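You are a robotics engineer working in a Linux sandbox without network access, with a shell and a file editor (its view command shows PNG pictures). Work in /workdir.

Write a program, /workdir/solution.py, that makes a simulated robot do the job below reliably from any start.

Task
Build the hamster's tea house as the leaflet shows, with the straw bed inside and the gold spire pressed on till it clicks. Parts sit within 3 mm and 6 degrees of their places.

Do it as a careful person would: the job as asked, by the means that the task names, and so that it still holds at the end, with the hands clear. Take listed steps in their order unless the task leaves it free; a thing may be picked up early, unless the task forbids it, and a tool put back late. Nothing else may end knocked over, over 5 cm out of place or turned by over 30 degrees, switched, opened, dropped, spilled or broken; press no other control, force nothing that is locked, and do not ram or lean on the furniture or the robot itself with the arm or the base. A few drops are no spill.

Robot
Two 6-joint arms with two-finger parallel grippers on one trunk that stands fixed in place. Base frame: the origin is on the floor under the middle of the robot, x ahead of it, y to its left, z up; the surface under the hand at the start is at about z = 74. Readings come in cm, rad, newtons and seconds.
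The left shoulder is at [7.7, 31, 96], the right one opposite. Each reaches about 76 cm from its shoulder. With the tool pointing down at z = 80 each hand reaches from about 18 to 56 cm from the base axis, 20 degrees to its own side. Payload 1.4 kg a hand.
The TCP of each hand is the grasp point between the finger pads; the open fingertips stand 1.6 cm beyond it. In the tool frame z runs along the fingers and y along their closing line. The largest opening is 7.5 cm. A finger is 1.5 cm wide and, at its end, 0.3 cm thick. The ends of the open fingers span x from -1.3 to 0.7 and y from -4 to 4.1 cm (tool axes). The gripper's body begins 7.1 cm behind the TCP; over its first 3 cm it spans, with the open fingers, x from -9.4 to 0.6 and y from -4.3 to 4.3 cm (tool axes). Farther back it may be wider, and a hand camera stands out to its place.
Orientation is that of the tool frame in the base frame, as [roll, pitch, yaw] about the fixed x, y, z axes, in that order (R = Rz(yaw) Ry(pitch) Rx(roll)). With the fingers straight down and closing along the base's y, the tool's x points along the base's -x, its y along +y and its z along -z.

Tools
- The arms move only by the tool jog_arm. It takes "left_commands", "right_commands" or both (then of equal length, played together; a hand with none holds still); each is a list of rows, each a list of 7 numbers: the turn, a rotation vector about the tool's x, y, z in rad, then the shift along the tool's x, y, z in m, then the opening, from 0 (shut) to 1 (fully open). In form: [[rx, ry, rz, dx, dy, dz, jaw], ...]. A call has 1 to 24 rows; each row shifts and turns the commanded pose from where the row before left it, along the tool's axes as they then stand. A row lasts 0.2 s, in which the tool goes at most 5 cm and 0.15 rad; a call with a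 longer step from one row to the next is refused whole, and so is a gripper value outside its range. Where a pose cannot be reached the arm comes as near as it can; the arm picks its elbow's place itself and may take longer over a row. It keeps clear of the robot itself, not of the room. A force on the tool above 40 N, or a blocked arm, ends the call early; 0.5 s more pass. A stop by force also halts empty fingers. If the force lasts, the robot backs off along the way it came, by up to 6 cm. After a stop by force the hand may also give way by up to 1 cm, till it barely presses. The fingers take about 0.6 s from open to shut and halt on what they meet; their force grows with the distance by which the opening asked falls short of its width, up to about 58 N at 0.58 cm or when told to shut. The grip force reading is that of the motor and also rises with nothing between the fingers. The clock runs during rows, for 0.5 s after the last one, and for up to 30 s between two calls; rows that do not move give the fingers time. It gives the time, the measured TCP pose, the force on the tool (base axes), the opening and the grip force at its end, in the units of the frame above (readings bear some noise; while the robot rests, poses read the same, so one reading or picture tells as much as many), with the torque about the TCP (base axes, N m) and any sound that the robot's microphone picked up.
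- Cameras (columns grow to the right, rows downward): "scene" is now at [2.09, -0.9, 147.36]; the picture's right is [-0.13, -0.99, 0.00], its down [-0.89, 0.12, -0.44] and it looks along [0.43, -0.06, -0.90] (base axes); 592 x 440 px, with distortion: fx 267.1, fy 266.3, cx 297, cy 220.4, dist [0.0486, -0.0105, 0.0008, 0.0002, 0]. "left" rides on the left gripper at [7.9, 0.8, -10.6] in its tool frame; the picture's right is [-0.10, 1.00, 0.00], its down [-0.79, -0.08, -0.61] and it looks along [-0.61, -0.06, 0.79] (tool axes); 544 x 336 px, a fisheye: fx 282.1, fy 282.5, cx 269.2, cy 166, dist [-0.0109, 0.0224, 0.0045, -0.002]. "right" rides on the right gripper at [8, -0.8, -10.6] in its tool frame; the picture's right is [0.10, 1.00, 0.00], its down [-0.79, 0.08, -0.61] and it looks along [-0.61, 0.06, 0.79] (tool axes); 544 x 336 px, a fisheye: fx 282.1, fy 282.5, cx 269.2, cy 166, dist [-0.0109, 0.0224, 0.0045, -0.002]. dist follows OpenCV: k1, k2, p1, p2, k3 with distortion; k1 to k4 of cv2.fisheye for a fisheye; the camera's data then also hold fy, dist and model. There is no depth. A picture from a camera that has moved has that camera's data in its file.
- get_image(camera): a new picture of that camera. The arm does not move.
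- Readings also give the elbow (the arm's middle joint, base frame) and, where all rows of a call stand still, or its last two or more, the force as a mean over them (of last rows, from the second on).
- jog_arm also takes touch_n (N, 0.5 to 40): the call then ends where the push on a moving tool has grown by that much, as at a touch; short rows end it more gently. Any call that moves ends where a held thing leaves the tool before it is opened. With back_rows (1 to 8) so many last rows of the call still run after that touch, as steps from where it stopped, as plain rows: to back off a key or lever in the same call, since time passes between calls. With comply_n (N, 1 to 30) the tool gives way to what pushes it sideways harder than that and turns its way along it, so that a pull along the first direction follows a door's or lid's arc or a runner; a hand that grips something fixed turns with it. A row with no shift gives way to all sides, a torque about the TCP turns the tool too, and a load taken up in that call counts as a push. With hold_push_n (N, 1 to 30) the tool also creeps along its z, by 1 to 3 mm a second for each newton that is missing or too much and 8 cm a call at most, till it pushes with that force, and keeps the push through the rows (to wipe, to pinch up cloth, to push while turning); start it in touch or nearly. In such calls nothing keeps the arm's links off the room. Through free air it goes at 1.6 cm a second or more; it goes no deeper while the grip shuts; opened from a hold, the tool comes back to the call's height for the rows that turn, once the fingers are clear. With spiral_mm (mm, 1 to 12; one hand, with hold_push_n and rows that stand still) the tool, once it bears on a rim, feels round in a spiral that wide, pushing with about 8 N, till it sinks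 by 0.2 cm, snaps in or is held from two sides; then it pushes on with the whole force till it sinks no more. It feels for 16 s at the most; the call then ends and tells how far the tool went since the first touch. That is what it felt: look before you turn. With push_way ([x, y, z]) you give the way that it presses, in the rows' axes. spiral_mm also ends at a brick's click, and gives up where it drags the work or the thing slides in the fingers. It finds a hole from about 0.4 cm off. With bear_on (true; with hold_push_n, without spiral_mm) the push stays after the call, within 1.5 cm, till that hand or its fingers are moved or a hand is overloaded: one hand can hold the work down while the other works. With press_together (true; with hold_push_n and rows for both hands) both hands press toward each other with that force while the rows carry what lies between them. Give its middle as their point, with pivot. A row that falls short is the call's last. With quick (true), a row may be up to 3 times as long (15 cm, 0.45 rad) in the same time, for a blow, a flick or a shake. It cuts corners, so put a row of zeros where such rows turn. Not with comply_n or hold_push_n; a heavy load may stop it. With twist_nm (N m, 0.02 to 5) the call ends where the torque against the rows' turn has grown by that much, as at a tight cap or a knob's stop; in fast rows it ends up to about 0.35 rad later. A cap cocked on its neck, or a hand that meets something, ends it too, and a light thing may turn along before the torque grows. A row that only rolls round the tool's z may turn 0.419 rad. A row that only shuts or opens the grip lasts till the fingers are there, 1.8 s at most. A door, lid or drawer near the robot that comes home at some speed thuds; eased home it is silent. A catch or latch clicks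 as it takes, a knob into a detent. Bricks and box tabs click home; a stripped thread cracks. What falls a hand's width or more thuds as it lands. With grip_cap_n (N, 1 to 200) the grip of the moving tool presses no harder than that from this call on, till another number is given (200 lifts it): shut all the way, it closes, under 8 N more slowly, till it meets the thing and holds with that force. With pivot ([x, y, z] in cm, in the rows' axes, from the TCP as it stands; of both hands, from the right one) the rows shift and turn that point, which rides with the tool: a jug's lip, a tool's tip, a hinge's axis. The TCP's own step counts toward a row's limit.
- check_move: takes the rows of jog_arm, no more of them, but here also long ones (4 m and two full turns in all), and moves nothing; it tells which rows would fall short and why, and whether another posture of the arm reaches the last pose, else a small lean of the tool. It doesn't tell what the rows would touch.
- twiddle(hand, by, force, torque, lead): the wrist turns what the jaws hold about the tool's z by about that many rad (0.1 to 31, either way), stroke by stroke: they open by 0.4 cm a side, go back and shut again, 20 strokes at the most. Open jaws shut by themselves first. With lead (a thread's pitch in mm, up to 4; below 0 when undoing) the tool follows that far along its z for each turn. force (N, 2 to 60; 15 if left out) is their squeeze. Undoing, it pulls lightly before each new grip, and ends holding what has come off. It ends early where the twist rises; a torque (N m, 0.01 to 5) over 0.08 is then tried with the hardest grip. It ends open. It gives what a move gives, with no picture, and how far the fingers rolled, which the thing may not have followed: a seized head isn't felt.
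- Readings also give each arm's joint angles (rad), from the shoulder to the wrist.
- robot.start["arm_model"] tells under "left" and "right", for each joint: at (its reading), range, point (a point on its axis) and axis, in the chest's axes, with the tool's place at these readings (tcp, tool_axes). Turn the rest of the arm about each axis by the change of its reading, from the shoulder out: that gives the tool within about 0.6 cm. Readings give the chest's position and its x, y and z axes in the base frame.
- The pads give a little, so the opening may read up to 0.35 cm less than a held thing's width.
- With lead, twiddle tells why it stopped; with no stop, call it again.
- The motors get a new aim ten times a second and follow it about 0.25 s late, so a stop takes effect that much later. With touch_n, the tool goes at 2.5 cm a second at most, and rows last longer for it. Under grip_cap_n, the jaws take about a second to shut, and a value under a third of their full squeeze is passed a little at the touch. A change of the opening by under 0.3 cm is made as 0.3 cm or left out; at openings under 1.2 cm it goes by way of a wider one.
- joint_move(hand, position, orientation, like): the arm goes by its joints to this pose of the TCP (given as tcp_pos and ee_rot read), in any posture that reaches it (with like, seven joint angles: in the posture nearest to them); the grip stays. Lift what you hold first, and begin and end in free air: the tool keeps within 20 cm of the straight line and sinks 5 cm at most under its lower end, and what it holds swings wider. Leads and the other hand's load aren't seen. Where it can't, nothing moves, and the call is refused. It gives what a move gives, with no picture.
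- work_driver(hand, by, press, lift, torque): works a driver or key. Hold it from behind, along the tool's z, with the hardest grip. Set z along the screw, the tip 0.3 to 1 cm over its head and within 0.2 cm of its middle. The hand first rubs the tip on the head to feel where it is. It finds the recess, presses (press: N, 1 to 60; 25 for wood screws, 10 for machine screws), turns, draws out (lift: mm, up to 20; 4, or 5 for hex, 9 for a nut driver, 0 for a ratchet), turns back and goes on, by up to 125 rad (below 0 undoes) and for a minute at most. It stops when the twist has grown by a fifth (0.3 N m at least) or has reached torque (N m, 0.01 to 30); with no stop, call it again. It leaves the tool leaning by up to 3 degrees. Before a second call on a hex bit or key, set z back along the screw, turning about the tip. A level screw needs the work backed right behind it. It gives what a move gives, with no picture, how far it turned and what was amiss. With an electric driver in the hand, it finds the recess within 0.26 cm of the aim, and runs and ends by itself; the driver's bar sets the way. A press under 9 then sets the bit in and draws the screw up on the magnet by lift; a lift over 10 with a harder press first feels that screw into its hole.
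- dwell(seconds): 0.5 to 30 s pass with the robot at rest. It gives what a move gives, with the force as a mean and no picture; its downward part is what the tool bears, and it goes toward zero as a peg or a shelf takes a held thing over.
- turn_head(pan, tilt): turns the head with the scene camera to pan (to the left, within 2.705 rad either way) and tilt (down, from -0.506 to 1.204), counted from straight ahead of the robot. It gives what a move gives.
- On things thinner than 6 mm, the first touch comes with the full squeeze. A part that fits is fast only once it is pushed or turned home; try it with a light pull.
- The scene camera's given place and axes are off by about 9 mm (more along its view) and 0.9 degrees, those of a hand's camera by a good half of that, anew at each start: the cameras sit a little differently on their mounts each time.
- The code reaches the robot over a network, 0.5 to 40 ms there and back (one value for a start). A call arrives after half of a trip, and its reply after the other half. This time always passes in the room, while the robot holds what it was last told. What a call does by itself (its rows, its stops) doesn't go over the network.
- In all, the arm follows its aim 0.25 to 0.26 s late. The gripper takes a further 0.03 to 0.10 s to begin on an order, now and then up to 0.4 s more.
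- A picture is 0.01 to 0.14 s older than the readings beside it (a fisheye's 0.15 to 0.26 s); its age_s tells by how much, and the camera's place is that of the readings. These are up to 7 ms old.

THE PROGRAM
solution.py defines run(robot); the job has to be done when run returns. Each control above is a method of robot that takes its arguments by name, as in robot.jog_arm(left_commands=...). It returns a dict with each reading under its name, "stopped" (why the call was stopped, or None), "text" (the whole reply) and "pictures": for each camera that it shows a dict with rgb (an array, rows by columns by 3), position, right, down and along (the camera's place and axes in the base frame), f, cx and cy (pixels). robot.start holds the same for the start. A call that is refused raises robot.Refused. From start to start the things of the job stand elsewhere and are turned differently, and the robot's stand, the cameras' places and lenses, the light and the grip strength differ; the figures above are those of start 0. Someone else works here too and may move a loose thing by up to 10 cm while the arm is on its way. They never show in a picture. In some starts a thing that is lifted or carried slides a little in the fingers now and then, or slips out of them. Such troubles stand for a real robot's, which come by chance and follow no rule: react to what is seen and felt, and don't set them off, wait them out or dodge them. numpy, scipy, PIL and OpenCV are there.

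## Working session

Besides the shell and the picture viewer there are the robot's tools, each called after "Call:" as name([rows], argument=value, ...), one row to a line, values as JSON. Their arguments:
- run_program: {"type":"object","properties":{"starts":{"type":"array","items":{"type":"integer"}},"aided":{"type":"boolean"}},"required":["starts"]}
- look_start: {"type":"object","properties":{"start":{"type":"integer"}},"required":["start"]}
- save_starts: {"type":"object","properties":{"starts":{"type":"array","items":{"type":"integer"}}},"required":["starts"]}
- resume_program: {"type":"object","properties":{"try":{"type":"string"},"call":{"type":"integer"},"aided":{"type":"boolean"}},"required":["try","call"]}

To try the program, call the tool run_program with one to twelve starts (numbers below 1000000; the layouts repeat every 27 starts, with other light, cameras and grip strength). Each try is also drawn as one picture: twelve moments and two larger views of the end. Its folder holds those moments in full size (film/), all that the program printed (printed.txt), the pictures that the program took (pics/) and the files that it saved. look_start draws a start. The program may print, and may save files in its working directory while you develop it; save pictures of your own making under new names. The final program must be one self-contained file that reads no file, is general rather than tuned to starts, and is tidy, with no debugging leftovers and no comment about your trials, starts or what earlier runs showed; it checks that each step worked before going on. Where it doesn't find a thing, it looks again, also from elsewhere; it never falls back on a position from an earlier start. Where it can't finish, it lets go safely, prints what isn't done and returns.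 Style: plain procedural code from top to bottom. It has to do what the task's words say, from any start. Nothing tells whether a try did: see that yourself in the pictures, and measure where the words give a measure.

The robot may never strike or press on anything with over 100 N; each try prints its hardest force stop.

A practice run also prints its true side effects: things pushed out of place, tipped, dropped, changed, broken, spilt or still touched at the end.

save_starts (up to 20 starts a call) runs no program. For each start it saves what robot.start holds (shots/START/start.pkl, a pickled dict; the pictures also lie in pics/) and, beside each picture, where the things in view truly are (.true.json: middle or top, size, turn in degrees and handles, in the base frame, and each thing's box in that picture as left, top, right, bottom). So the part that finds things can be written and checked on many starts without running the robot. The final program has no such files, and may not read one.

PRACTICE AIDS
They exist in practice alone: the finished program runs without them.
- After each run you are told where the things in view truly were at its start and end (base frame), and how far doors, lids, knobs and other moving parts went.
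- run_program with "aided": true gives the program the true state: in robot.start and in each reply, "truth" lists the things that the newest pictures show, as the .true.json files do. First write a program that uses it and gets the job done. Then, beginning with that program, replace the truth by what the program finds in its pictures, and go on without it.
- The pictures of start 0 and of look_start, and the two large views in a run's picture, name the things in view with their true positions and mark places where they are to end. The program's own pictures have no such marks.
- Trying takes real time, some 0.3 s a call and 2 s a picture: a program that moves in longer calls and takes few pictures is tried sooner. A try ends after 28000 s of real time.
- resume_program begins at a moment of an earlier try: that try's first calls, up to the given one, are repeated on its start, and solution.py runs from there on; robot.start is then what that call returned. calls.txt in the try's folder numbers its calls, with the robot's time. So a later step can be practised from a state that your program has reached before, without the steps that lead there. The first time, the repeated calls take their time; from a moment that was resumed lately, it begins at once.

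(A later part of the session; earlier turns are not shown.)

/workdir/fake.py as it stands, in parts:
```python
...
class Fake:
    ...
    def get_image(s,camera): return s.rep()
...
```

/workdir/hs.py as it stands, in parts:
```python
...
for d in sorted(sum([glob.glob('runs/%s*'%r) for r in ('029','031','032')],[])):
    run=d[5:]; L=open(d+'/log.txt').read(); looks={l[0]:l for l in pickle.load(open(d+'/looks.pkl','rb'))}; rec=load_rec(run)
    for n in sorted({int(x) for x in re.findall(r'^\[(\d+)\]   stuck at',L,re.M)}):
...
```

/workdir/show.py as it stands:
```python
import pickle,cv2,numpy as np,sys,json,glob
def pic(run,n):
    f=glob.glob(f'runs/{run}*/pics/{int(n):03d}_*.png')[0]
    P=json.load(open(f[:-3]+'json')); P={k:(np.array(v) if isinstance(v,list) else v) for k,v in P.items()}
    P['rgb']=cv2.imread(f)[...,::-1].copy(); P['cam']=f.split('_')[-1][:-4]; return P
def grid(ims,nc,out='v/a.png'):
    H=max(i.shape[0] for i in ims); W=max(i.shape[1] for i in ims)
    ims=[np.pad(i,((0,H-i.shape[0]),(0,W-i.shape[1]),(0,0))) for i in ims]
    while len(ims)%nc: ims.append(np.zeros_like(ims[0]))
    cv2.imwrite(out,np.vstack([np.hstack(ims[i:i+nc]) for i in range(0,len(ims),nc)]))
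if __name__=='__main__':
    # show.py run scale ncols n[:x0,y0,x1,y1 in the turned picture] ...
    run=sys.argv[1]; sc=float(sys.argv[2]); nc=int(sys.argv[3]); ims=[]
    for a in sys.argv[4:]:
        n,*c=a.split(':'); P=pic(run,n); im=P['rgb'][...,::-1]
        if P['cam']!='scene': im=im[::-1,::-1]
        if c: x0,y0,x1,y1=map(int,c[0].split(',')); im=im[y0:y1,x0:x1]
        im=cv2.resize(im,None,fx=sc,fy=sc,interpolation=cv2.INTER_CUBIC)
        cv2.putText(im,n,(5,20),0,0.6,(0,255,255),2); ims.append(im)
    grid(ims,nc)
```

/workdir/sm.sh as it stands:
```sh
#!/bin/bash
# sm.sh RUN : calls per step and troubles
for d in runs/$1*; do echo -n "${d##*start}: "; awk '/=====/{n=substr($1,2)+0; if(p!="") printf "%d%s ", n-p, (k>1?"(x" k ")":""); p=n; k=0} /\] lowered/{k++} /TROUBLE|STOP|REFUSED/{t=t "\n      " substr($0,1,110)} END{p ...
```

```bash
cd /workdir && cat src/p5_plan.py
```

```text
# ---------------------------------------------------------------- keeping clear

def balls(arm, q):
    """Middles and radii of balls that cover the arm and its camera; the last four cover the hand."""
    shoulder, elbow, pitch_joint, yaw_joint, t, wrist, R = links(q + bending(q, arm['fault']))
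    middles = [*np.linspace(shoulder, elbow, 4), *np.linspace(elbow, pitch_joint, 5)[1:], yaw_joint,
               yaw_joint + 6.5 * wrist[:, 0], t + R @ (arm['eye']['t'] + [0.7, 0, -0.9]), t + R @ [3.5, 0, -12.3],
               *(t + np.array([[-4.4, 0, -12], [-4, 0, -6.5], [-1.5, 0, -3], [0, 0, 0]]) @ R.T)]
    radii = [4.5] * 8 + [4, 4, 2, 1.5, 4, 7, 5, 4]
    return np.array(middles) + arm['foot'] + arm['fault'][6:9], np.array(radii)


def hand_points(arm, q, opening):
    """Balls on the hand (of no size) and round the arm: middles, radii and the berth that each should be given."""
    finger = FINGER_SKIN + opening / 2 * Y
    points = np.vstack([finger, finger * [1, -1, 1], PALM_SKIN])
    R, t = tool_pose(arm, q)
    middles, radii = (values[4:-4] for values in balls(arm, q))
    return (np.vstack([points @ R.T + t, middles]), np.r_[np.zeros(len(points)), radii],
            np.r_[np.clip(0.22 - 0.07 * points[:, 2], 0, 0.7), np.full(len(radii), 0.7)])


def clearance(points, radii, things):
    """How far each ball stays from the things, up to 3 cm."""
    gaps = np.full(len(points), 3.0)
    for thing in things:
        (R, t), model = world(thing), thing['model']
        local = R.T @ points.T - (t @ R)[:, None]
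        near = np.maximum(model['lo'].min(0)[:, None] - local, local - model['hi'].max(0)[:, None]).max(0) < radii + gaps
        if near.any():
            gaps[near] = np.minimum(gaps[near], outside(model, local.T[near]) - radii[near])
    return gaps


def arms_apart(arm, q, other_q=None):
    (a, ra), (b, rb) = balls(arm, q), balls(other(arm), other(arm)['q'] if other_q is None else other_q)
    return (cdist(a, b) - ra[:, None] - rb).min()


def obstacles(*but):
    return [thing for thing in S['things'] + S['room'] if not any(thing is b for b in but)]


def trunk(arm, q):
    """The robot's own body where the arm believes it to be, at these joint readings."""
    R, t = forward(q)
    return node(*chain(tool_pose(arm, q), undo((R, t + arm['foot']))), TRUNK)


def room_at(arm, q, opening, things):
    """The clearance of the hand, and of what it holds, from these things."""
    points, radii, berth = hand_points(arm, q, opening)
    radii = radii + berth
    if arm['held'] is not None:
        R, t = chain(tool_pose(arm, q), (arm['held']['R'], arm['held']['t']))
        load = arm['held']['kind']['skin'] @ R.T + t
        points, radii = np.vstack([points, load]), np.r_[radii, np.zeros(len(load))]
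    return min(clearance(points, radii, things).min(), 2 + clearance(points, radii, [trunk(arm, q)]).min() * 2)


def paced(path, speed):
    """Spreads rows over a path of joint readings, `speed` cm to a row and slower at both ends."""
    path = np.array(path)
    poses = [forward(q) for q in path]
    lengths = [max(np.linalg.norm(b[1] - a[1]), 30 * np.linalg.norm(rotv(b[0] @ a[0].T)), 1e-6) for a, b in zip(poses, poses[1:])]
    along = np.r_[0, np.cumsum(lengths)]
    marks = [along[-1]]
    while marks[-1] > 0:
        marks.append(marks[-1] - min(speed, 0.5 * len(marks), 0.7 + 0.6 * marks[-1]))
    return [np.array([np.interp(mark, along, column) for column in path.T]) for mark in marks[-2::-1]]


def straight(arm, start, end):
    """Joint readings along the straight line between two poses of the tool."""
    turn = rotv(end[0] @ start[0].T)
    count = int(np.linalg.norm(end[1] - start[1])) + 2
    return [joints_for(arm, (rotm(turn * k) @ start[0], start[1] + (end[1] - start[1]) * k))[0] for k in np.linspace(0, 1, count)]


def glide(arm, goal, speed):
    if joints_for(arm, goal)[1] < 0:
        raise Trouble('the %s arm is too short' % arm['name'])
    if not follow(arm, paced(straight(arm, world(arm['tool']), goal), speed)):
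        raise Trouble('the arm was stopped')


def raised(arm, pose, height):
    """Joint readings from a pose up to a height. Where the arm is too short for that, the tool leans outward."""
    path, lean = [], 0.0
    out = unit((pose[1] - arm['foot'] - arm['fault'][6:9]) * [1, 1, 0])
    for z in np.linspace(pose[1][2], max(height, pose[1][2]), int(max(height - pose[1][2], 0) / 1.5) + 2):
        while True:
            q, spare = joints_for(arm, (rotm(np.cross(out, Z) * lean) @ pose[0], np.r_[pose[1][:2], z]))
            if spare > 0.6 or lean > 0.7 or not path:
                break
            lean += 0.04
        path.append(np.clip(q, Q_LOW + 0.03, Q_HIGH - 0.03))
    return path


def rise(arm, height, speed):
    pose = world(arm['tool'])
    if not follow(arm, paced(raised(arm, pose, pose[1][2] + height), speed)):
        raise Trouble('the arm was stopped')


def route(arm, goal):
    """A path to the goal: up, across at the least height that clears everything well, and down. None if there is none."""
    start, things = world(arm['tool']), obstacles(arm['held'])
    near = np.linalg.norm(goal[1][:2] - start[1][:2]) < 4 and degrees_between(goal[0][:, 0], start[0][:, 0]) < 20
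    things += [] if near else [node(model=LOW_AIR)]
    best, lowest = (-9, None), min(start[1][2], goal[1][2])
    for height in np.arange(lowest, 38, 2.0):
        up, down = raised(arm, start, height), raised(arm, goal, height)[::-1]
        across = list(np.linspace(up[-1], down[0], int(np.abs(down[0] - up[-1]).max() / 0.05) + 2))
        room = 2.0
        for q in across[::-1]:
            room = min(room, room_at(arm, q, max(arm['gap'], 7.5 * arm['jaw']), things))
            if room <= best[0]:
                break
        if room > best[0]:
            best = room, up + across + down
        if room >= 2:
            break
    return best[1] if best[0] > 0.7 else None


LOW_AIR = shape([(box(-22, 22, -55, 50, -2, 3.5), ANY)])  # loose parts may lie anywhere in here


def parked(arm):
    return DOWN, arm['foot'] + arm['fault'][6:9] + [20, 15 * arm['side'], 3]


def crosses(arm, path):
    """Whether a path comes too near to the other arm."""
    return min(arms_apart(arm, q) for q in path) < min(4, arms_apart(arm, arm['q']) - 0.5)


def travel(arm, goal):
    """Takes the tool to a pose in free air; the other arm makes way if it has to."""
    for _ in range(3):
        path = route(arm, goal)
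        if path is None:
            park(arm)
            path = route(arm, goal)
        if path is not None and other(arm)['held'] is None and crosses(arm, path):
            park(other(arm))
        if path is None:
            raise Trouble('there is no free way for the %s hand' % arm['name'])
        if follow(arm, paced(path, 3.5)):
            return anchor(arm)
    arm['barred'].append(goal[1])
    raise Trouble('the %s arm was stopped on its way' % arm['name'])


def park(arm):
    if np.linalg.norm(arm['tool']['t'] - parked(arm)[1]) > 3:
        path = route(arm, parked(arm))
        if path is None or not follow(arm, paced(path, 3.5)):
            raise Trouble('the %s arm cannot withdraw' % arm['name'])


# ---------------------------------------------------------------- choosing grips and viewpoints

HOVER = 2.0  # how high a part is held over the mouth of its seat while the cameras look
FOLDED = 2.28  # with the elbow bent farther than this, the hand may meet its own arm


def strain(arm, poses, height):
    """How awkward it is for the arm to work at these poses of the tool and at a height over them."""
    q, spare = joints_for(arm, poses)
    spare = np.minimum(spare, joints_for(arm, lifted(poses, height))[1] + 0.35)
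    lean = np.degrees(np.arccos(np.clip(-poses[0][..., 2, 2], -1, 1)))
    cost = (np.maximum(lean - 15, 0) / 25) ** 2 + np.maximum(3 - spare, 0) ** 2 / 3 + np.maximum(poses[0][..., 2, 0], -0.2)
    cost += q ** 2 @ [0, 0, 0, 0, 0.1, 0.05] + 20 * np.maximum(q[..., 2] - FOLDED, 0)
    return np.where((spare > 0.9) & (lean < 78), cost, np.inf)


def finger_room(arm, pose, part, width, around):
    """How cramped it is for the hand to come straight down on a part and shut, and the opening that is best for that."""
    path = [joints_for(arm, lifted(pose, height))[0] for height in (0, 1.5, 3, 5)]
    best = np.inf, None
    for slack in (2.2, 1.2, 0.8) + (0.45,) * (part['model'] is SPIRE['model']):
        room, opening = 2.5, min(width + slack, 7.5)
        for q, gap in [(path[0], width + 0.4)] + [(q, opening) for q in path]:
            points, radii, berth = hand_points(arm, q, gap)
            room = min(room, (clearance(points, radii, around) / berth).min(), 3 * room_at(arm, q, gap, []) - 5)
            if room < 0.45 or clearance(points, radii, [part]).min() < 0.1:
                if gap < opening:
                    return best
                break
        else:
            best = min(best, (0.7 * (2.2 - slack) + 2.5 - room + 6 * max(1 - room, 0), opening))
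            if room > 2:
                break
    return best


def scraping(arm, sort, poses, body):
    """A quick test of many holds: no end of cost where the camera or the palm would meet the mat, the table or the robot."""
    corners = np.array([arm['eye']['t'] + [0.7, 0, -0.9], (-9.3, -2.6, -4.5), (-9.3, 2.6, -4.5)]) - (FINGER_END - sort['bites'][-1]) * Z
    points, radii = poses[1][:, None] + corners @ poses[0].transpose(0, 2, 1), np.array([2.3, 0.23, 0.23])
    floor = TABLE_TOP * ((np.abs(points[..., :2]) - MAT).max(2) > radii)
    free = (points[..., 2] - floor > radii).all(1) & (outside(TRUNK, (points[:, 0] - body['t']) @ body['R']) > 2)
    return np.where(free, 0, np.inf)


def grip_options(part, seats):
    """Each way (cost, arm, number of the hold, seat) to hold the part such that an arm reaches it and one of the seats."""
    sort, options = part['kind'], []
    turns, points, _, dislikes = sort['holds']
    poses = chain(world(part), (turns, points))
    for arm in part.get('arms', free_arms()):
        body = trunk(arm, arm['q'])
        first = strain(arm, poses, 4) + scraping(arm, sort, poses, body) + dislikes
        for failed, R in part['failures']:
            first += 2 * (failed is arm) * ((poses[0] * R).sum((1, 2)) > 2.8)
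        numbers = np.flatnonzero(first < np.inf)
        for seat in seats if len(numbers) else ():
            poses_there = chain(seat, (turns[numbers], points[numbers]))
            costs = first[numbers] + strain(arm, poses_there, seat[2] + HOVER) + scraping(arm, sort, poses_there, body) + 0.8 * seat[3]
            if sort is SPIRE and seat[2]:
                costs[poses_there[0][:, 2, 2] > -0.76] = np.inf  # too oblique for pressing
            options += [(costs[k], arm, numbers[k], seat) for k in np.flatnonzero(costs < np.inf)]
    return sorted(options, key=lambda option: option[0])


def least_cost(part, seats):
    return min((option[0] for option in grip_options(part, seats)), default=np.inf)


def plan_grip(part, seats, worst, known):
    """The best grip with room for the fingers at both ends: `hold` is the tool's pose in the part's frame.
    The room that has been worked out for holds of the part as it lies is kept in `known`."""
    sort, best, around = part['kind'], None, obstacles(part, part.get('for'))
    for cost, arm, number, seat in grip_options(part, seats)[:1500]:
        if cost >= worst:
            break
        R, point, width, _ = (column[number] for column in sort['holds'])
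        for bite in sort['bites']:
            hold, key = (R, point - (FINGER_END - bite) * R[:, 2]), (arm['name'], number, bite)
            if key not in known:
                known[key] = finger_room(arm, chain(world(part), hold), part, width, around)
            total = cost + known[key][0] + 1.5 * (1 - bite / sort['bites'][0])
            if total < worst:
                total += 0.6 * finger_room(arm, chain(seat, hold), node(*seat[:2], sort['model']), width, around)[0]
            if total < worst:
                worst = total
                best = dict(arm=arm, hold=hold, point=point, width=width, opening=known[key][1], seat=seat, cost=total)
    return best


def seats_at(sort, pose, depth, drop=0.0):
    """A seat is a pose to let the part go in, how deep it has gone in by then, and how far it has yet to slide down.
    These are all that look alike."""
    return [(pose[0] @ rz(2 * np.pi * k / sort['turns']), pose[1] + drop * Z, depth - drop, drop) for k in range(sort['turns'])]


def any_grip(part, worst=np.inf):
    """The best grip on a part as it lies, wherever it is to go."""
    return plan_grip(part, seats_at(part['kind'], world(part), 0)[:1], worst, {})


def pointing_down(closing):
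    return np.array([np.cross(closing, -Z), closing, -Z]).T


def bearings(part):
    """How the fingertips can bear on a part to draw it clear: their place, their opening, the tool's turns and the way to go.
    They go astride a spire that lies too near an edge, and behind a bed that leans over the mat's."""
    R, t = world(part)
    found = []
    if part['kind'] is SPIRE and R[2, 2] < 0.5:
        body, across = SPIRE['skin'] @ R.T + t, unit(np.cross(R[:, 2], Z))
        ways = [way for way in (across, -across) if t[2] < 0 or (np.abs(t + 4 * way)[:2] < MAT).all()] or [across]
        way = max(ways, key=lambda way: clearance(body + way + 2 * Z, 2 + 0 * body[:, 0], obstacles(part)).sum())
        turns = [rotm(lean * across) @ pointing_down(side * across) for side in SIGNS for lean in (0, -0.2, 0.2)]
        for opening in (1.1, 0.7):
            height = body[:, 2].min() + 0.65 + np.sqrt(0.75 ** 2 - (opening / 2) ** 2)
            found.append((np.r_[(t + 0.65 * R[:, 2])[:2], height], opening, turns, way))
    if part['kind'] is BED and R[2, 2] < 0.98:
        uphill = unit(R[:, 2] * [-1, -1, 0])
        turns = [ry(lean) @ pointing_down(rz(k * np.pi / 12)[0]) for k in range(24) for lean in np.arange(0, 0.6, 0.05)]
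        for side in [2.2 * s * R[:, 0] for s in SIGNS] + [2.8 * s * R[:, 1] for s in SIGNS]:
            inward = unit(side * [-1, -1, 0])
            for run_up in (1.7, 2.0) if inward @ uphill > 0.45 else ():
                tips = t + 0.3 * R[:, 2] + side - run_up * inward + 0.6 * unit(uphill - (inward @ uphill) * inward)
                found.append((tips, 0.4, turns, inward * (run_up - 0.8 + 1.4 / (inward @ uphill)) + (0.3 - tips[2]) * Z))
    return found


def drawn(pose, way):
    """The tool's pose when its fingertips have gone this way, by a swing under the palm."""
    R = rotm(np.cross(way, Z) / 10) @ pose[0]
    return R, pose[1] + way + FINGER_END * (pose[0] - R)[:, 2]


def plan_draw(part):
    """The easiest of the bearings that leaves the hand room all the way, or None."""
    def fits(arm, path, things):
        least = 0.5 if part['kind'] is BED else 2 if opening > 1 else 0.1
        return all((clearance(points, radii, things) / berth).min() > least and room_at(arm, q, opening, []) > 2
                   for q in path for points, radii, berth in [hand_points(arm, q, opening)])

    for tips, opening, turns, way in bearings(part):
        options = [(strain(arm, (R, tips), 4) + 100 * (1 + R[2, 2]), arm, (R, tips - FINGER_END * R[:, 2]))
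                   for arm in free_arms() for R in turns]
        for cost, arm, pose in sorted((option for option in options if option[0] < np.inf), key=lambda option: option[0]):
            if (fits(arm, straight(arm, pose, lifted(pose, 4)), obstacles() if part['kind'] is BED else obstacles(part))
                    and fits(arm, straight(arm, pose, drawn(pose, way)), obstacles(part))):
                return dict(arm=arm, hold=chain(undo(world(part)), pose), opening=opening, way=way, cost=cost, seat=world(part))
    return None


def on_mat(sort, R, spot):
    """The pose of a part that is turned so and touches the mat, with its middle over a spot."""
    t = spot - R @ sort['middle']
    return R, t - (sort['model']['points'] @ R[2] + t[2]).min() * Z


def remoteness(spot):
    """How far a spot lies from the handiest places on the mat, in front and to both sides of the house."""
    return abs(abs(spot[1]) - 14) + 0.5 * abs(spot[0] + 6)


def stations(part):
    """Where a part can be set down to be gripped anew: the pose that it then has, and the seats that lead to it."""
    sort, found = part['kind'], []
    others = [thing for thing in S['things'] if thing is not part and thing['parent'] is None]
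    for R, t in sort['holders']:
        if clearance(sort['skin'] + t, 0 * sort['skin'][:, 0], others[2:]).min() > 0.3:
            found.append(((R, t), seats_at(sort, (R, t), 1.0)))
    if found and world(part)[0][2, 2] > 0.9:
        return found
    under, disc = ground(np.zeros(3), 42, others), lathe(*[(r, 0) for r in np.linspace(0.3, sort['radius'] + 0.7, 8)], n=32)
    spots = [np.array([x, y, 0.0]) for x in np.arange(-12, 13, 4) for y in np.arange(-36, 37, 4)]
    spots = [spot for spot in spots if np.abs(under(np.clip(spot + disc, -42, 42))).max() < 0.1]
    for number, spot in enumerate(sorted(spots, key=remoteness)):
        for face, turns in sort['rests'][:2]:
            for yaw in np.arange(0, 2 * np.pi / turns - 0.01, np.pi / 4) if face is UPRIGHT or number < 8 or number % 4 == 0 else ():
                pose = on_mat(sort, rz(yaw) @ face, spot)
                seats = seats_at(sort, pose, 0)
                for tilt in (-sort['rocks'], sort['rocks']) if face is UPRIGHT and sort['rocks'] else ():
                    seats += [(*on_mat(sort, seat[0] @ ry(tilt), spot), 0, 0) for seat in seats[:sort['turns']]]
                found.append((pose, seats))
    return found


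def plan_move(part, seats, stops, places):
    """The first grip of the easiest way to one of the seats, with so many stops at most to grip the part anew.
    The stations are kept in `places`, each with the least that it can cost to go on from there with no stop."""
    known = {}
    best = plan_grip(part, seats, np.inf, known) if stops == 0 else plan_move(part, seats, stops - 1, places)
    if stops == 0 or (not any_grip(part) if best is None else best['cost'] < 6 or stops > 1):
        return best
    for pose, leading in [] if places else stations(part):
        there = dict(part, R=pose[0], t=pose[1], failures=[], **{'for': part})
        if np.abs(difference(pose, world(part))).max() > 0.3:
            places.append((there, leading, least_cost(there, seats)))
    ways = [(least_cost(part, leading) + (stops > 1 or onward) + 0.1 * remoteness(there['t']), there, leading)
            for there, leading, onward in places if (onward == np.inf) == (stops > 1)]
    for least, there, leading in sorted(ways, key=lambda way: way[0])[:40]:
        worst = np.inf if best is None else best['cost'] - 3
        first = plan_grip(part, leading, worst, known) if least < worst else None
        second = first and plan_move(there, seats, stops - 1, places)
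        if second and first['cost'] + second['cost'] + 0.1 * remoteness(there['t']) < worst:
            best = dict(first, cost=first['cost'] + second['cost'] + 0.1 * remoteness(there['t']) + 3)
            if stops > 1:
                break
    return best


def looking_at(arm, point, distance, heading, slope):
    """The tool's pose in which its camera sees a point, just clear of the fingertips, from this direction."""
    sight = unit(arm['eye']['R'] @ [0, -0.27, 1])
    R = rz(heading) @ ry(slope - np.arctan2(sight[2], -sight[0])) @ DOWN
    return R, point - R @ (arm['eye']['t'] + distance * sight)


def viewpoint(arm, points, things, distances, slopes, across=None, other_q=None):
    """A pose from which the hand's camera sees the points well, if need be from across another line of sight."""
    middle, here, options = points.mean(0), world(arm['tool']), []
    for heading in np.radians(np.arange(-135, 136, 15)):
        for slope in np.radians(slopes):
            for distance in distances:
                pose = looking_at(arm, middle, distance, heading, slope)
                q, spare = joints_for(arm, pose)
                if spare > 1.5 and q[2] < FOLDED and (other_q is None or min(arms_apart(arm, q, o) for o in other_q) > 6):
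                    cost = 0.02 * distance + 0.05 * q[5] ** 2 + 0.003 * np.linalg.norm(pose[1] - here[1])
                    cost += 0.3 * abs(slope - np.radians(slopes[0]))
                    cost += sum(np.linalg.norm(pose[1] - barred) < 8 for barred in arm['barred'])
                    cost += 0 if across is None else np.cos(heading - np.arctan2(across[1], across[0])) ** 2
                    options.append((cost, pose, q))
    best, least = None, np.inf
    for cost, pose, q in sorted(options, key=lambda option: option[0]):
        if cost >= least:
            break
        eye = pose[1] + pose[0] @ arm['eye']['t']
        distance = np.linalg.norm(points - eye, axis=1)
        cost += 1.5 * np.mean(cast(things, eye, (points - eye) / distance[:, None])[0] < distance - 0.5)
        if cost < least and room_at(arm, q, 7.5, obstacles() + [node(model=LOW_AIR)]) > 2.2:
            path = [] if other_q is None else route(arm, pose)
            if other_q is None or path is not None and not crosses(arm, path):
                best, least = pose, cost
    return best
```

```bash
cd /workdir && sed -n 346,405p runs/034_start273/calls.txt | awk '{printf "%s %s %s; ", $1,$2,$4}'; echo; python3 show.py 034_start273 0.8 3 386 387 416 417 423 424 429 432 451
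```

```text
346 447.7 get_image; 347 447.9 get_image; 348 449.4 jog_arm; 349 450.4 jog_arm; 350 451.3 jog_arm; 351 452.2 jog_arm; 352 453.1 jog_arm; 353 454.0 jog_arm; 354 454.9 jog_arm; 355 455.8 jog_arm; 356 456.7 jog_arm; 357 457.9 jog_arm; 358 458.8 jog_arm; 359 459.7 jog_arm; 360 460.6 jog_arm; 361 461.5 jog_arm; 362 462.4 jog_arm; 363 463.3 jog_arm; 364 464.2 jog_arm; 365 465.1 jog_arm; 366 466.1 jog_arm; 367 467.0 jog_arm; 368 467.9 jog_arm; 369 468.9 jog_arm; 370 469.8 jog_arm; 371 470.7 jog_arm; 372 471.6 jog_arm; 373 472.6 jog_arm; 374 473.8 jog_arm; 375 473.8 get_image; 376 474.1 get_image; 377 476.5 jog_arm; 378 478.0 jog_arm; 379 480.4 jog_arm; 380 481.5 jog_arm; 381 481.5 get_image; 382 481.8 get_image; 383 484.2 jog_arm; 384 489.0 jog_arm; 385 489.7 joint_move; 386 490.8 jog_arm; 387 490.8 get_image; 388 492.9 jog_arm; 389 494.0 jog_arm; 390 494.1 get_image; 391 496.0 jog_arm; 392 496.9 jog_arm; 393 497.8 jog_arm; 394 500.5 jog_arm; 395 503.0 jog_arm; 396 505.3 jog_arm; 397 506.0 joint_move; 398 506.9 jog_arm; 399 508.6 jog_arm; 400 510.9 jog_arm; 401 515.1 jog_arm; 402 520.0 jog_arm; 403 520.0 get_image; 404 525.5 jog_arm; 405 526.3 joint_move; 
```

View /workdir/v/a.png

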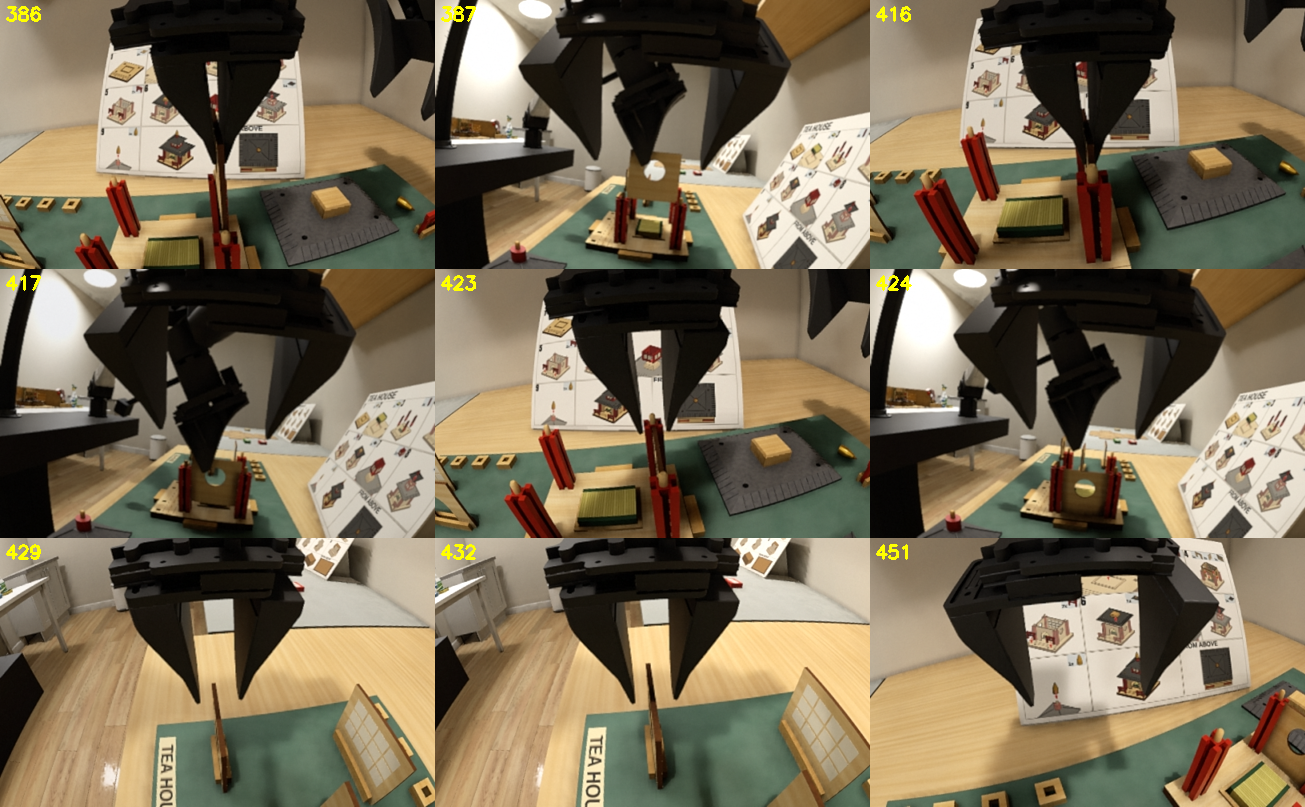

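```bash
cd /workdir && ./sm.sh 035; cp solution.py dev_035.py; cat > solution.py <<'E'
def run(robot):
    print(robot.start['text'][:1500])
    for c in ('left','scene'):
        robot.get_image(camera=c)
E
```

```text
273: 0 48 51 56 50 45 70 66 60 75 57 61 53 56 47 104 | real 2035.76
276: 0 164(x2) 63 47 49 44 87 56 67 66 51 51 52 44 46 214 | real 2563.57
279: 0 48 111(x2) 70 59 47 69 66 72 143 52 65 44 47 49 140 | real 2395.19
```

Call:
resume_program(try="034_start273", call=396)

```text
start 273: the program ran to its end; ended at 505 s after 2 calls; force stops 0; side effects: none; picture: runs/036_start273/film.png
truly, at the start (base frame, cm): straw bed block middle [31.1, 2.4, 75.8], turned -162.0 degrees; grooved corner post middle [59.1, 19.0, 80.3], turned -90.0 degrees; grooved corner post middle [59.1, 24.8, 80.3], turned -90.0 degrees; grooved corner post middle [59.1, 30.6, 80.3], turned -90.0 degrees; grooved corner post middle [59.1, 36.4, 80.3], turned -90.0 degrees; paper-paned wall middle [52.5, 31.0, 79.2], turned -90.0 degrees; round-window wall middle [39.1, 23.5, 79.2], turned -90.0 degrees; round-window wall middle [39.1, 34.5, 79.2], turned -90.0 degrees; doorway wall middle [46.5, 22.5, 79.2], turned -90.0 degrees; wide lower roof middle [53.5, -19.0, 77.1], turned -90.0 degrees; red upper storey middle [42.4, -40.0, 76.9], turned -73.0 degrees; pointed top roof middle [35.2, -17.4, 78.2], turned -180.0 degrees; veranda railing middle [44.8, -31.5, 77.5], turned -90.0 degrees; veranda railing middle [39.3, -31.5, 77.5], turned -90.0 degrees; gold roof spire middle [49.8, -31.5, 76.4], turned -72.0 degrees; tea house floor middle [47.3, 1.0, 76.4], turned -90.0 degrees
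truly, at the end (base frame, cm): straw bed block middle [48.7, 1.0, 77.5], turned 90.0 degrees; grooved corner post middle [53.0, -4.4, 80.5], turned -89.0 degrees; grooved corner post middle [44.6, -4.4, 80.5], turned -90.0 degrees; grooved corner post middle [53.0, 6.5, 80.5], turned -90.0 degrees; grooved corner post middle [44.6, 6.4, 80.5], turned -90.0 degrees; paper-paned wall middle [52.5, 31.0, 79.2], turned -90.0 degrees; round-window wall middle [48.7, -4.4, 80.4], turned -1.0 degrees; round-window wall middle [41.6, 35.3, 79.3], turned -92.0 degrees; doorway wall middle [46.5, 22.5, 79.2], turned -90.0 degrees; wide lower roof middle [53.5, -19.0, 77.1], turned -90.0 degrees; red upper storey middle [42.4, -40.0, 76.9], turned -74.0 degrees; pointed top roof middle [35.2, -17.4, 78.2], turned -180.0 degrees; veranda railing middle [44.8, -31.5, 77.5], turned -90.0 degrees; veranda railing middle [39.3, -31.5, 77.5], turned -90.0 degrees; gold roof spire middle [49.8, -31.5, 76.4], turned -72.0 degrees; tea house floor middle [47.3, 1.0, 76.4], turned -90.0 degrees
t: 505.3
left_tcp_pos: [42.96, 30.32, 94.49]
left_ee_rot: [-3.128, 0.232, -1.869]
left_contact_force: [0.0, 0.2, 0.5]
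left_wrist_torque: [0.01, 0.0, -0.04]
left_finger_gap: 0.0
left_grip_force: 2.4
left_joint angles: [-0.023, 0.351, 0.0, 1.531, 1.173, 1.787, 1.237]
left_elbow: [17.12, 30.2, 120.8]
right_tcp_pos: [48.4, -22.77, 93.08]
right_ee_rot: [3.127, 0.913, -1.625]
right_contact_force: [-2.1, -0.4, 1.1]
right_wrist_torque: [-0.02, 0.01, -0.01]
right_finger_gap: 6.83
right_grip_force: 0.0
right_joint angles: [-0.077, 0.628, 0.0, 1.312, 1.251, 0.658, -1.625]
right_elbow: [23.49, -31.3, 117.38]
left joints allow a turn about the tool's z of: [3.491, -0.698]
chest position: [-0.01, -0.0, 96.02]
chest axes: [[1.0, 0.0, 0.0], [0.0, 1.0, 0.0], [0.0, 0.0, 1.0]]
head pan, tilt: [-0.002, 1.051]
heard: thud
stopped in row 6 (left hand): the held thing left the tool; the commanded pose is now the measured one
```

```bash
cd /workdir && grep -H "TROUBLE" runs/*/log.txt | sed 's/runs\///; s/\/log.txt//' | awk -F'TROUBLE' '{print $2}' | sort | uniq -c | sort -rn | head -30; echo; grep -H "STOP.*held thing" runs/*/log.txt | sed 's/runs\///; s/\/log.txt//' | cut -c1-110; ls runs/*/log.txt | wc -l
```

```text
     36  the left arm was stopped on its way
     24  the spire is nowhere to be seen
     19  the wide roof has not stayed in its place
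     13  there is no way to grip the spire
     13  there is no way to grip the bed
     13  the wall is nowhere to be seen
     10  the spire does not lie still
     10  the fingers have missed the bed
      9  the railing does not go in
      8  there is no way to grip the wall
      8  there is no way to grip the pointed roof
      8  the storey has not stayed in its place
      8  the pointed roof has not stayed in its place
      7  the bed does not lie still
      6  the spire does not go in
      6  the arm was stopped
      4  there is no free way for the right hand
      4  the wide roof has slipped from the fingers
      4  the wall has not stayed in its place
      4  the wall does not go in
      4  the spire cannot be drawn clear
      3  the spire has slipped from the fingers
      3  the seat is out of reach with this grip
      3  the bed has not stayed in its place
      2  the spire has rolled away
      2  the pointed roof has slipped from the fingers
      2  the fingers have missed the spire
      2  the bed cannot be drawn clear
      1  the wide roof cannot be lined up
      1  the wall cannot be lined up

016_start3:[1973] STOP left stopped in row 11 (left hand): the held thing left the tool; the commanded pose is
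017_start39:[197] STOP left stopped in row 9 (left hand): the held thing left the tool; the commanded pose is 
018_start56:[1599] STOP right stopped in row 7 (right hand): the held thing left the tool; the commanded pose 
028_start114:[888] STOP right stopped in row 5 (right hand): the held thing left the tool; the commanded pose 
028_start114:[917] STOP right stopped in row 6 (right hand): the held thing left the tool; the commanded pose 
028_start118:[102] STOP left stopped in row 10 (left hand): the held thing left the tool; the commanded pose i
028_start62:[1076] STOP right stopped in row 5 (right hand): the held thing left the tool; the commanded pose 
029_start14:[1061] STOP left stopped in row 10 (left hand): the held thing left the tool; the commanded pose i
030_start54:[672] STOP right stopped in row 10 (right hand): the held thing left the tool; the commanded pose 
128
```

```bash
cd /workdir && cat > pl.py <<'E'
# pl.py RUN t0 t1 : pictures with call numbers and times
import sys,glob,re
d=glob.glob('runs/%s*'%sys.argv[1])[0]
calls=[l.split() for l in open(d+'/calls.txt')]
g=[(int(c[0]),float(c[1])) for c in calls if c[3]=='get_image']
f=sorted((int(p.split('/')[-1].split('_')[0]),p.split('_')[-1][:-4]) for p in glob.glob(d+'/pics/*.png'))
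f=[x for x in f if x[0]>0]
print(len(g),len(f))
print(' '.join('%d%s(c%d,%ds)'%(a[0],a[1][0],b[0],b[1]) for a,b in zip(f,g) if float(sys.argv[2])<=b[1]<=float(sys.argv[3])))
E
python3 pl.py 034_start279 500 1500
```

```text
657 657
462l(c418,507s) 463r(c419,508s) 482l(c438,525s) 483r(c439,525s) 489l(c444,533s) 490r(c445,533s) 495l(c450,541s) 498l(c453,544s) 513l(c467,566s) 514r(c468,566s) 518l(c472,571s) 519r(c473,571s) 527l(c481,579s) 528r(c482,580s) 539l(c493,590s) 540r(c494,591s) 546l(c499,598s) 547r(c500,598s) 554r(c507,614s) 557r(c510,618s) 570r(c522,642s) 571l(c523,642s) 574r(c526,645s) 575l(c527,645s) 579r(c531,649s) 580l(c532,649s) 596r(c547,663s) 597l(c548,663s) 602r(c553,670s) 603l(c554,670s) 608r(c559,679s) 613l(c564,688s) 617l(c567,691s) 632l(c582,721s) 633r(c583,721s) 641l(c590,729s) 642r(c591,729s) 647l(c596,735s) 648r(c597,735s) 651l(c600,738s) 652r(c601,739s) 670l(c619,756s) 671r(c620,756s) 676l(c625,764s) 677r(c626,764s) 683l(c631,774s) 686l(c634,777s) 697l(c645,801s) 698r(c646,801s) 702l(c650,804s) 703r(c651,805s) 707l(c655,809s) 708r(c656,809s) 711l(c659,812s) 712r(c660,812s) 737l(c684,834s) 738r(c685,835s) 743l(c690,842s) 744r(c691,843s) 751l(c697,857s) 756l(c702,864s) 763r(c709,880s) 766r(c712,885s) 778r(c723,906s) 779l(c724,906s) 783r(c728,911s) 784l(c729,911s) 788r(c733,915s) 789l(c734,916s) 808r(c753,933s) 809l(c754,935s) 814r(c759,942s) 815l(c760,943s) 822l(c766,957s) 825l(c769,960s) 841l(c785,986s) 842r(c786,987s) 846l(c790,992s) 847r(c791,992s) 867l(c810,1011s) 868r(c811,1011s) 872l(c815,1016s) 873r(c816,1017s) 876l(c819,1021s) 877r(c820,1021s) 880l(c823,1025s) 881r(c824,1026s) 901l(c844,1045s) 902r(c845,1045s) 906l(c849,1050s) 907r(c850,1050s) 910l(c853,1055s) 911r(c854,1055s) 914l(c857,1059s) 915r(c858,1059s) 935l(c877,1077s) 936r(c878,1078s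) 940l(c882,1083s) 941r(c883,1083s) 945l(c887,1088s) 946r(c888,1089s) 954l(c896,1097s) 955r(c897,1097s) 960l(c902,1105s) 961r(c903,1105s) 968r(c909,1119s) 971r(c912,1122s) 985r(c926,1147s) 986l(c927,1147s) 989r(c930,1151s) 990l(c931,1152s) 995r(c936,1158s) 996l(c937,1159s) 999r(c940,1163s) 1000l(c941,1164s) 1017r(c957,1179s) 1018l(c958,1181s) 1023r(c963,1189s) 1024l(c964,1190s) 1030r(c970,1204s) 1033r(c973,1207s) 1049r(c988,1240s) 1050l(c989,1241s) 1056r(c995,1248s) 1057l(c996,1249s) 1061r(c1000,1253s) 1062l(c1001,1254s) 1077r(c1016,1268s) 1078l(c1017,1270s) 1083r(c1022,1276s) 1084l(c1023,1278s) 1090r(c1029,1291s) 1093r(c1032,1294s) 1109r(c1047,1319s) 1110l(c1048,1321s) 1114r(c1052,1326s) 1115l(c1053,1328s) 1135r(c1073,1346s) 1136l(c1074,1348s) 1141r(c1079,1355s) 1142l(c1080,1357s) 1148r(c1086,1368s) 1151r(c1089,1371s) 1165r(c1102,1394s) 1166l(c1103,1394s) 1173r(c1110,1401s) 1174l(c1111,1402s) 1199r(c1136,1425s) 1200l(c1137,1425s) 1204r(c1141,1429s) 1205l(c1142,1429s) 1212r(c1149,1437s) 1213l(c1150,1437s) 1233r(c1169,1454s) 1234l(c1170,1455s) 1238r(c1174,1459s) 1239l(c1175,1459s) 1244r(c1180,1465s) 1245l(c1181,1465s) 1264r(c1200,1483s) 1265l(c1201,1483s) 1269r(c1205,1487s) 1270l(c1206,1488s) 1274r(c1210,1492s) 1275l(c1211,1493s)
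```

```bash
cd /workdir && python3 show.py 034_start279 0.8 3 670 676 677 737 743 744 751 756 808 809 814 815
```

```text
(no output)
```

View /workdir/v/a.png

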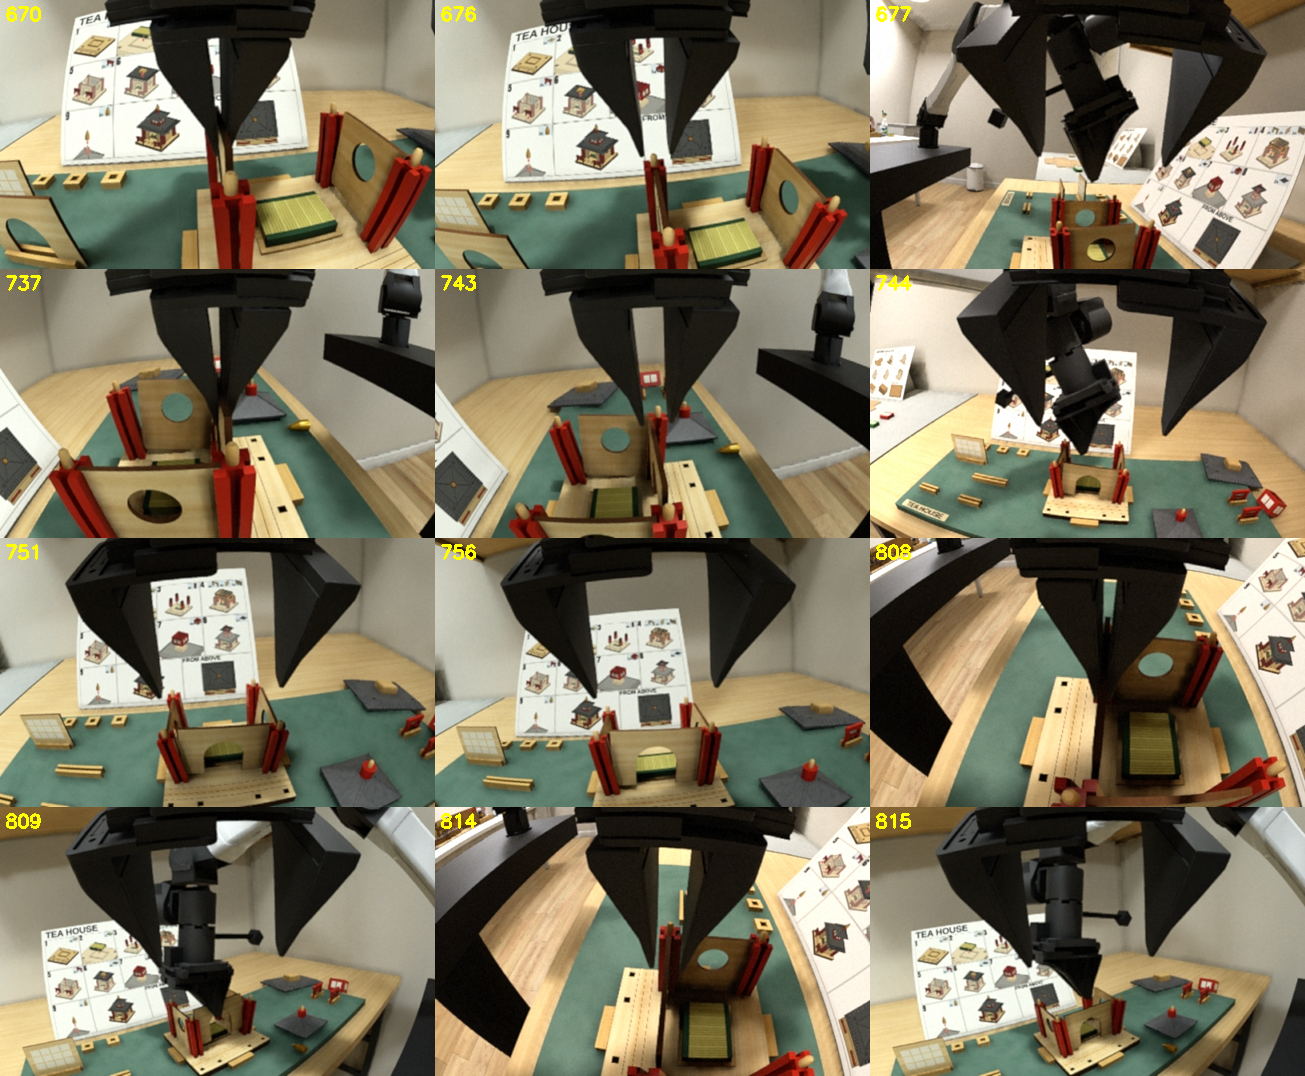

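```bash
cd /workdir && python3 show.py 034_start279 2.2 3 712:190,160,390,320 738:190,160,390,320 744:190,176,390,336 751:180,166,380,326 756:180,166,380,326 815:140,176,340,336 711:190,140,390,336 737:190,140,390,336 743:190,140,390,336
```

```text
(no output)
```

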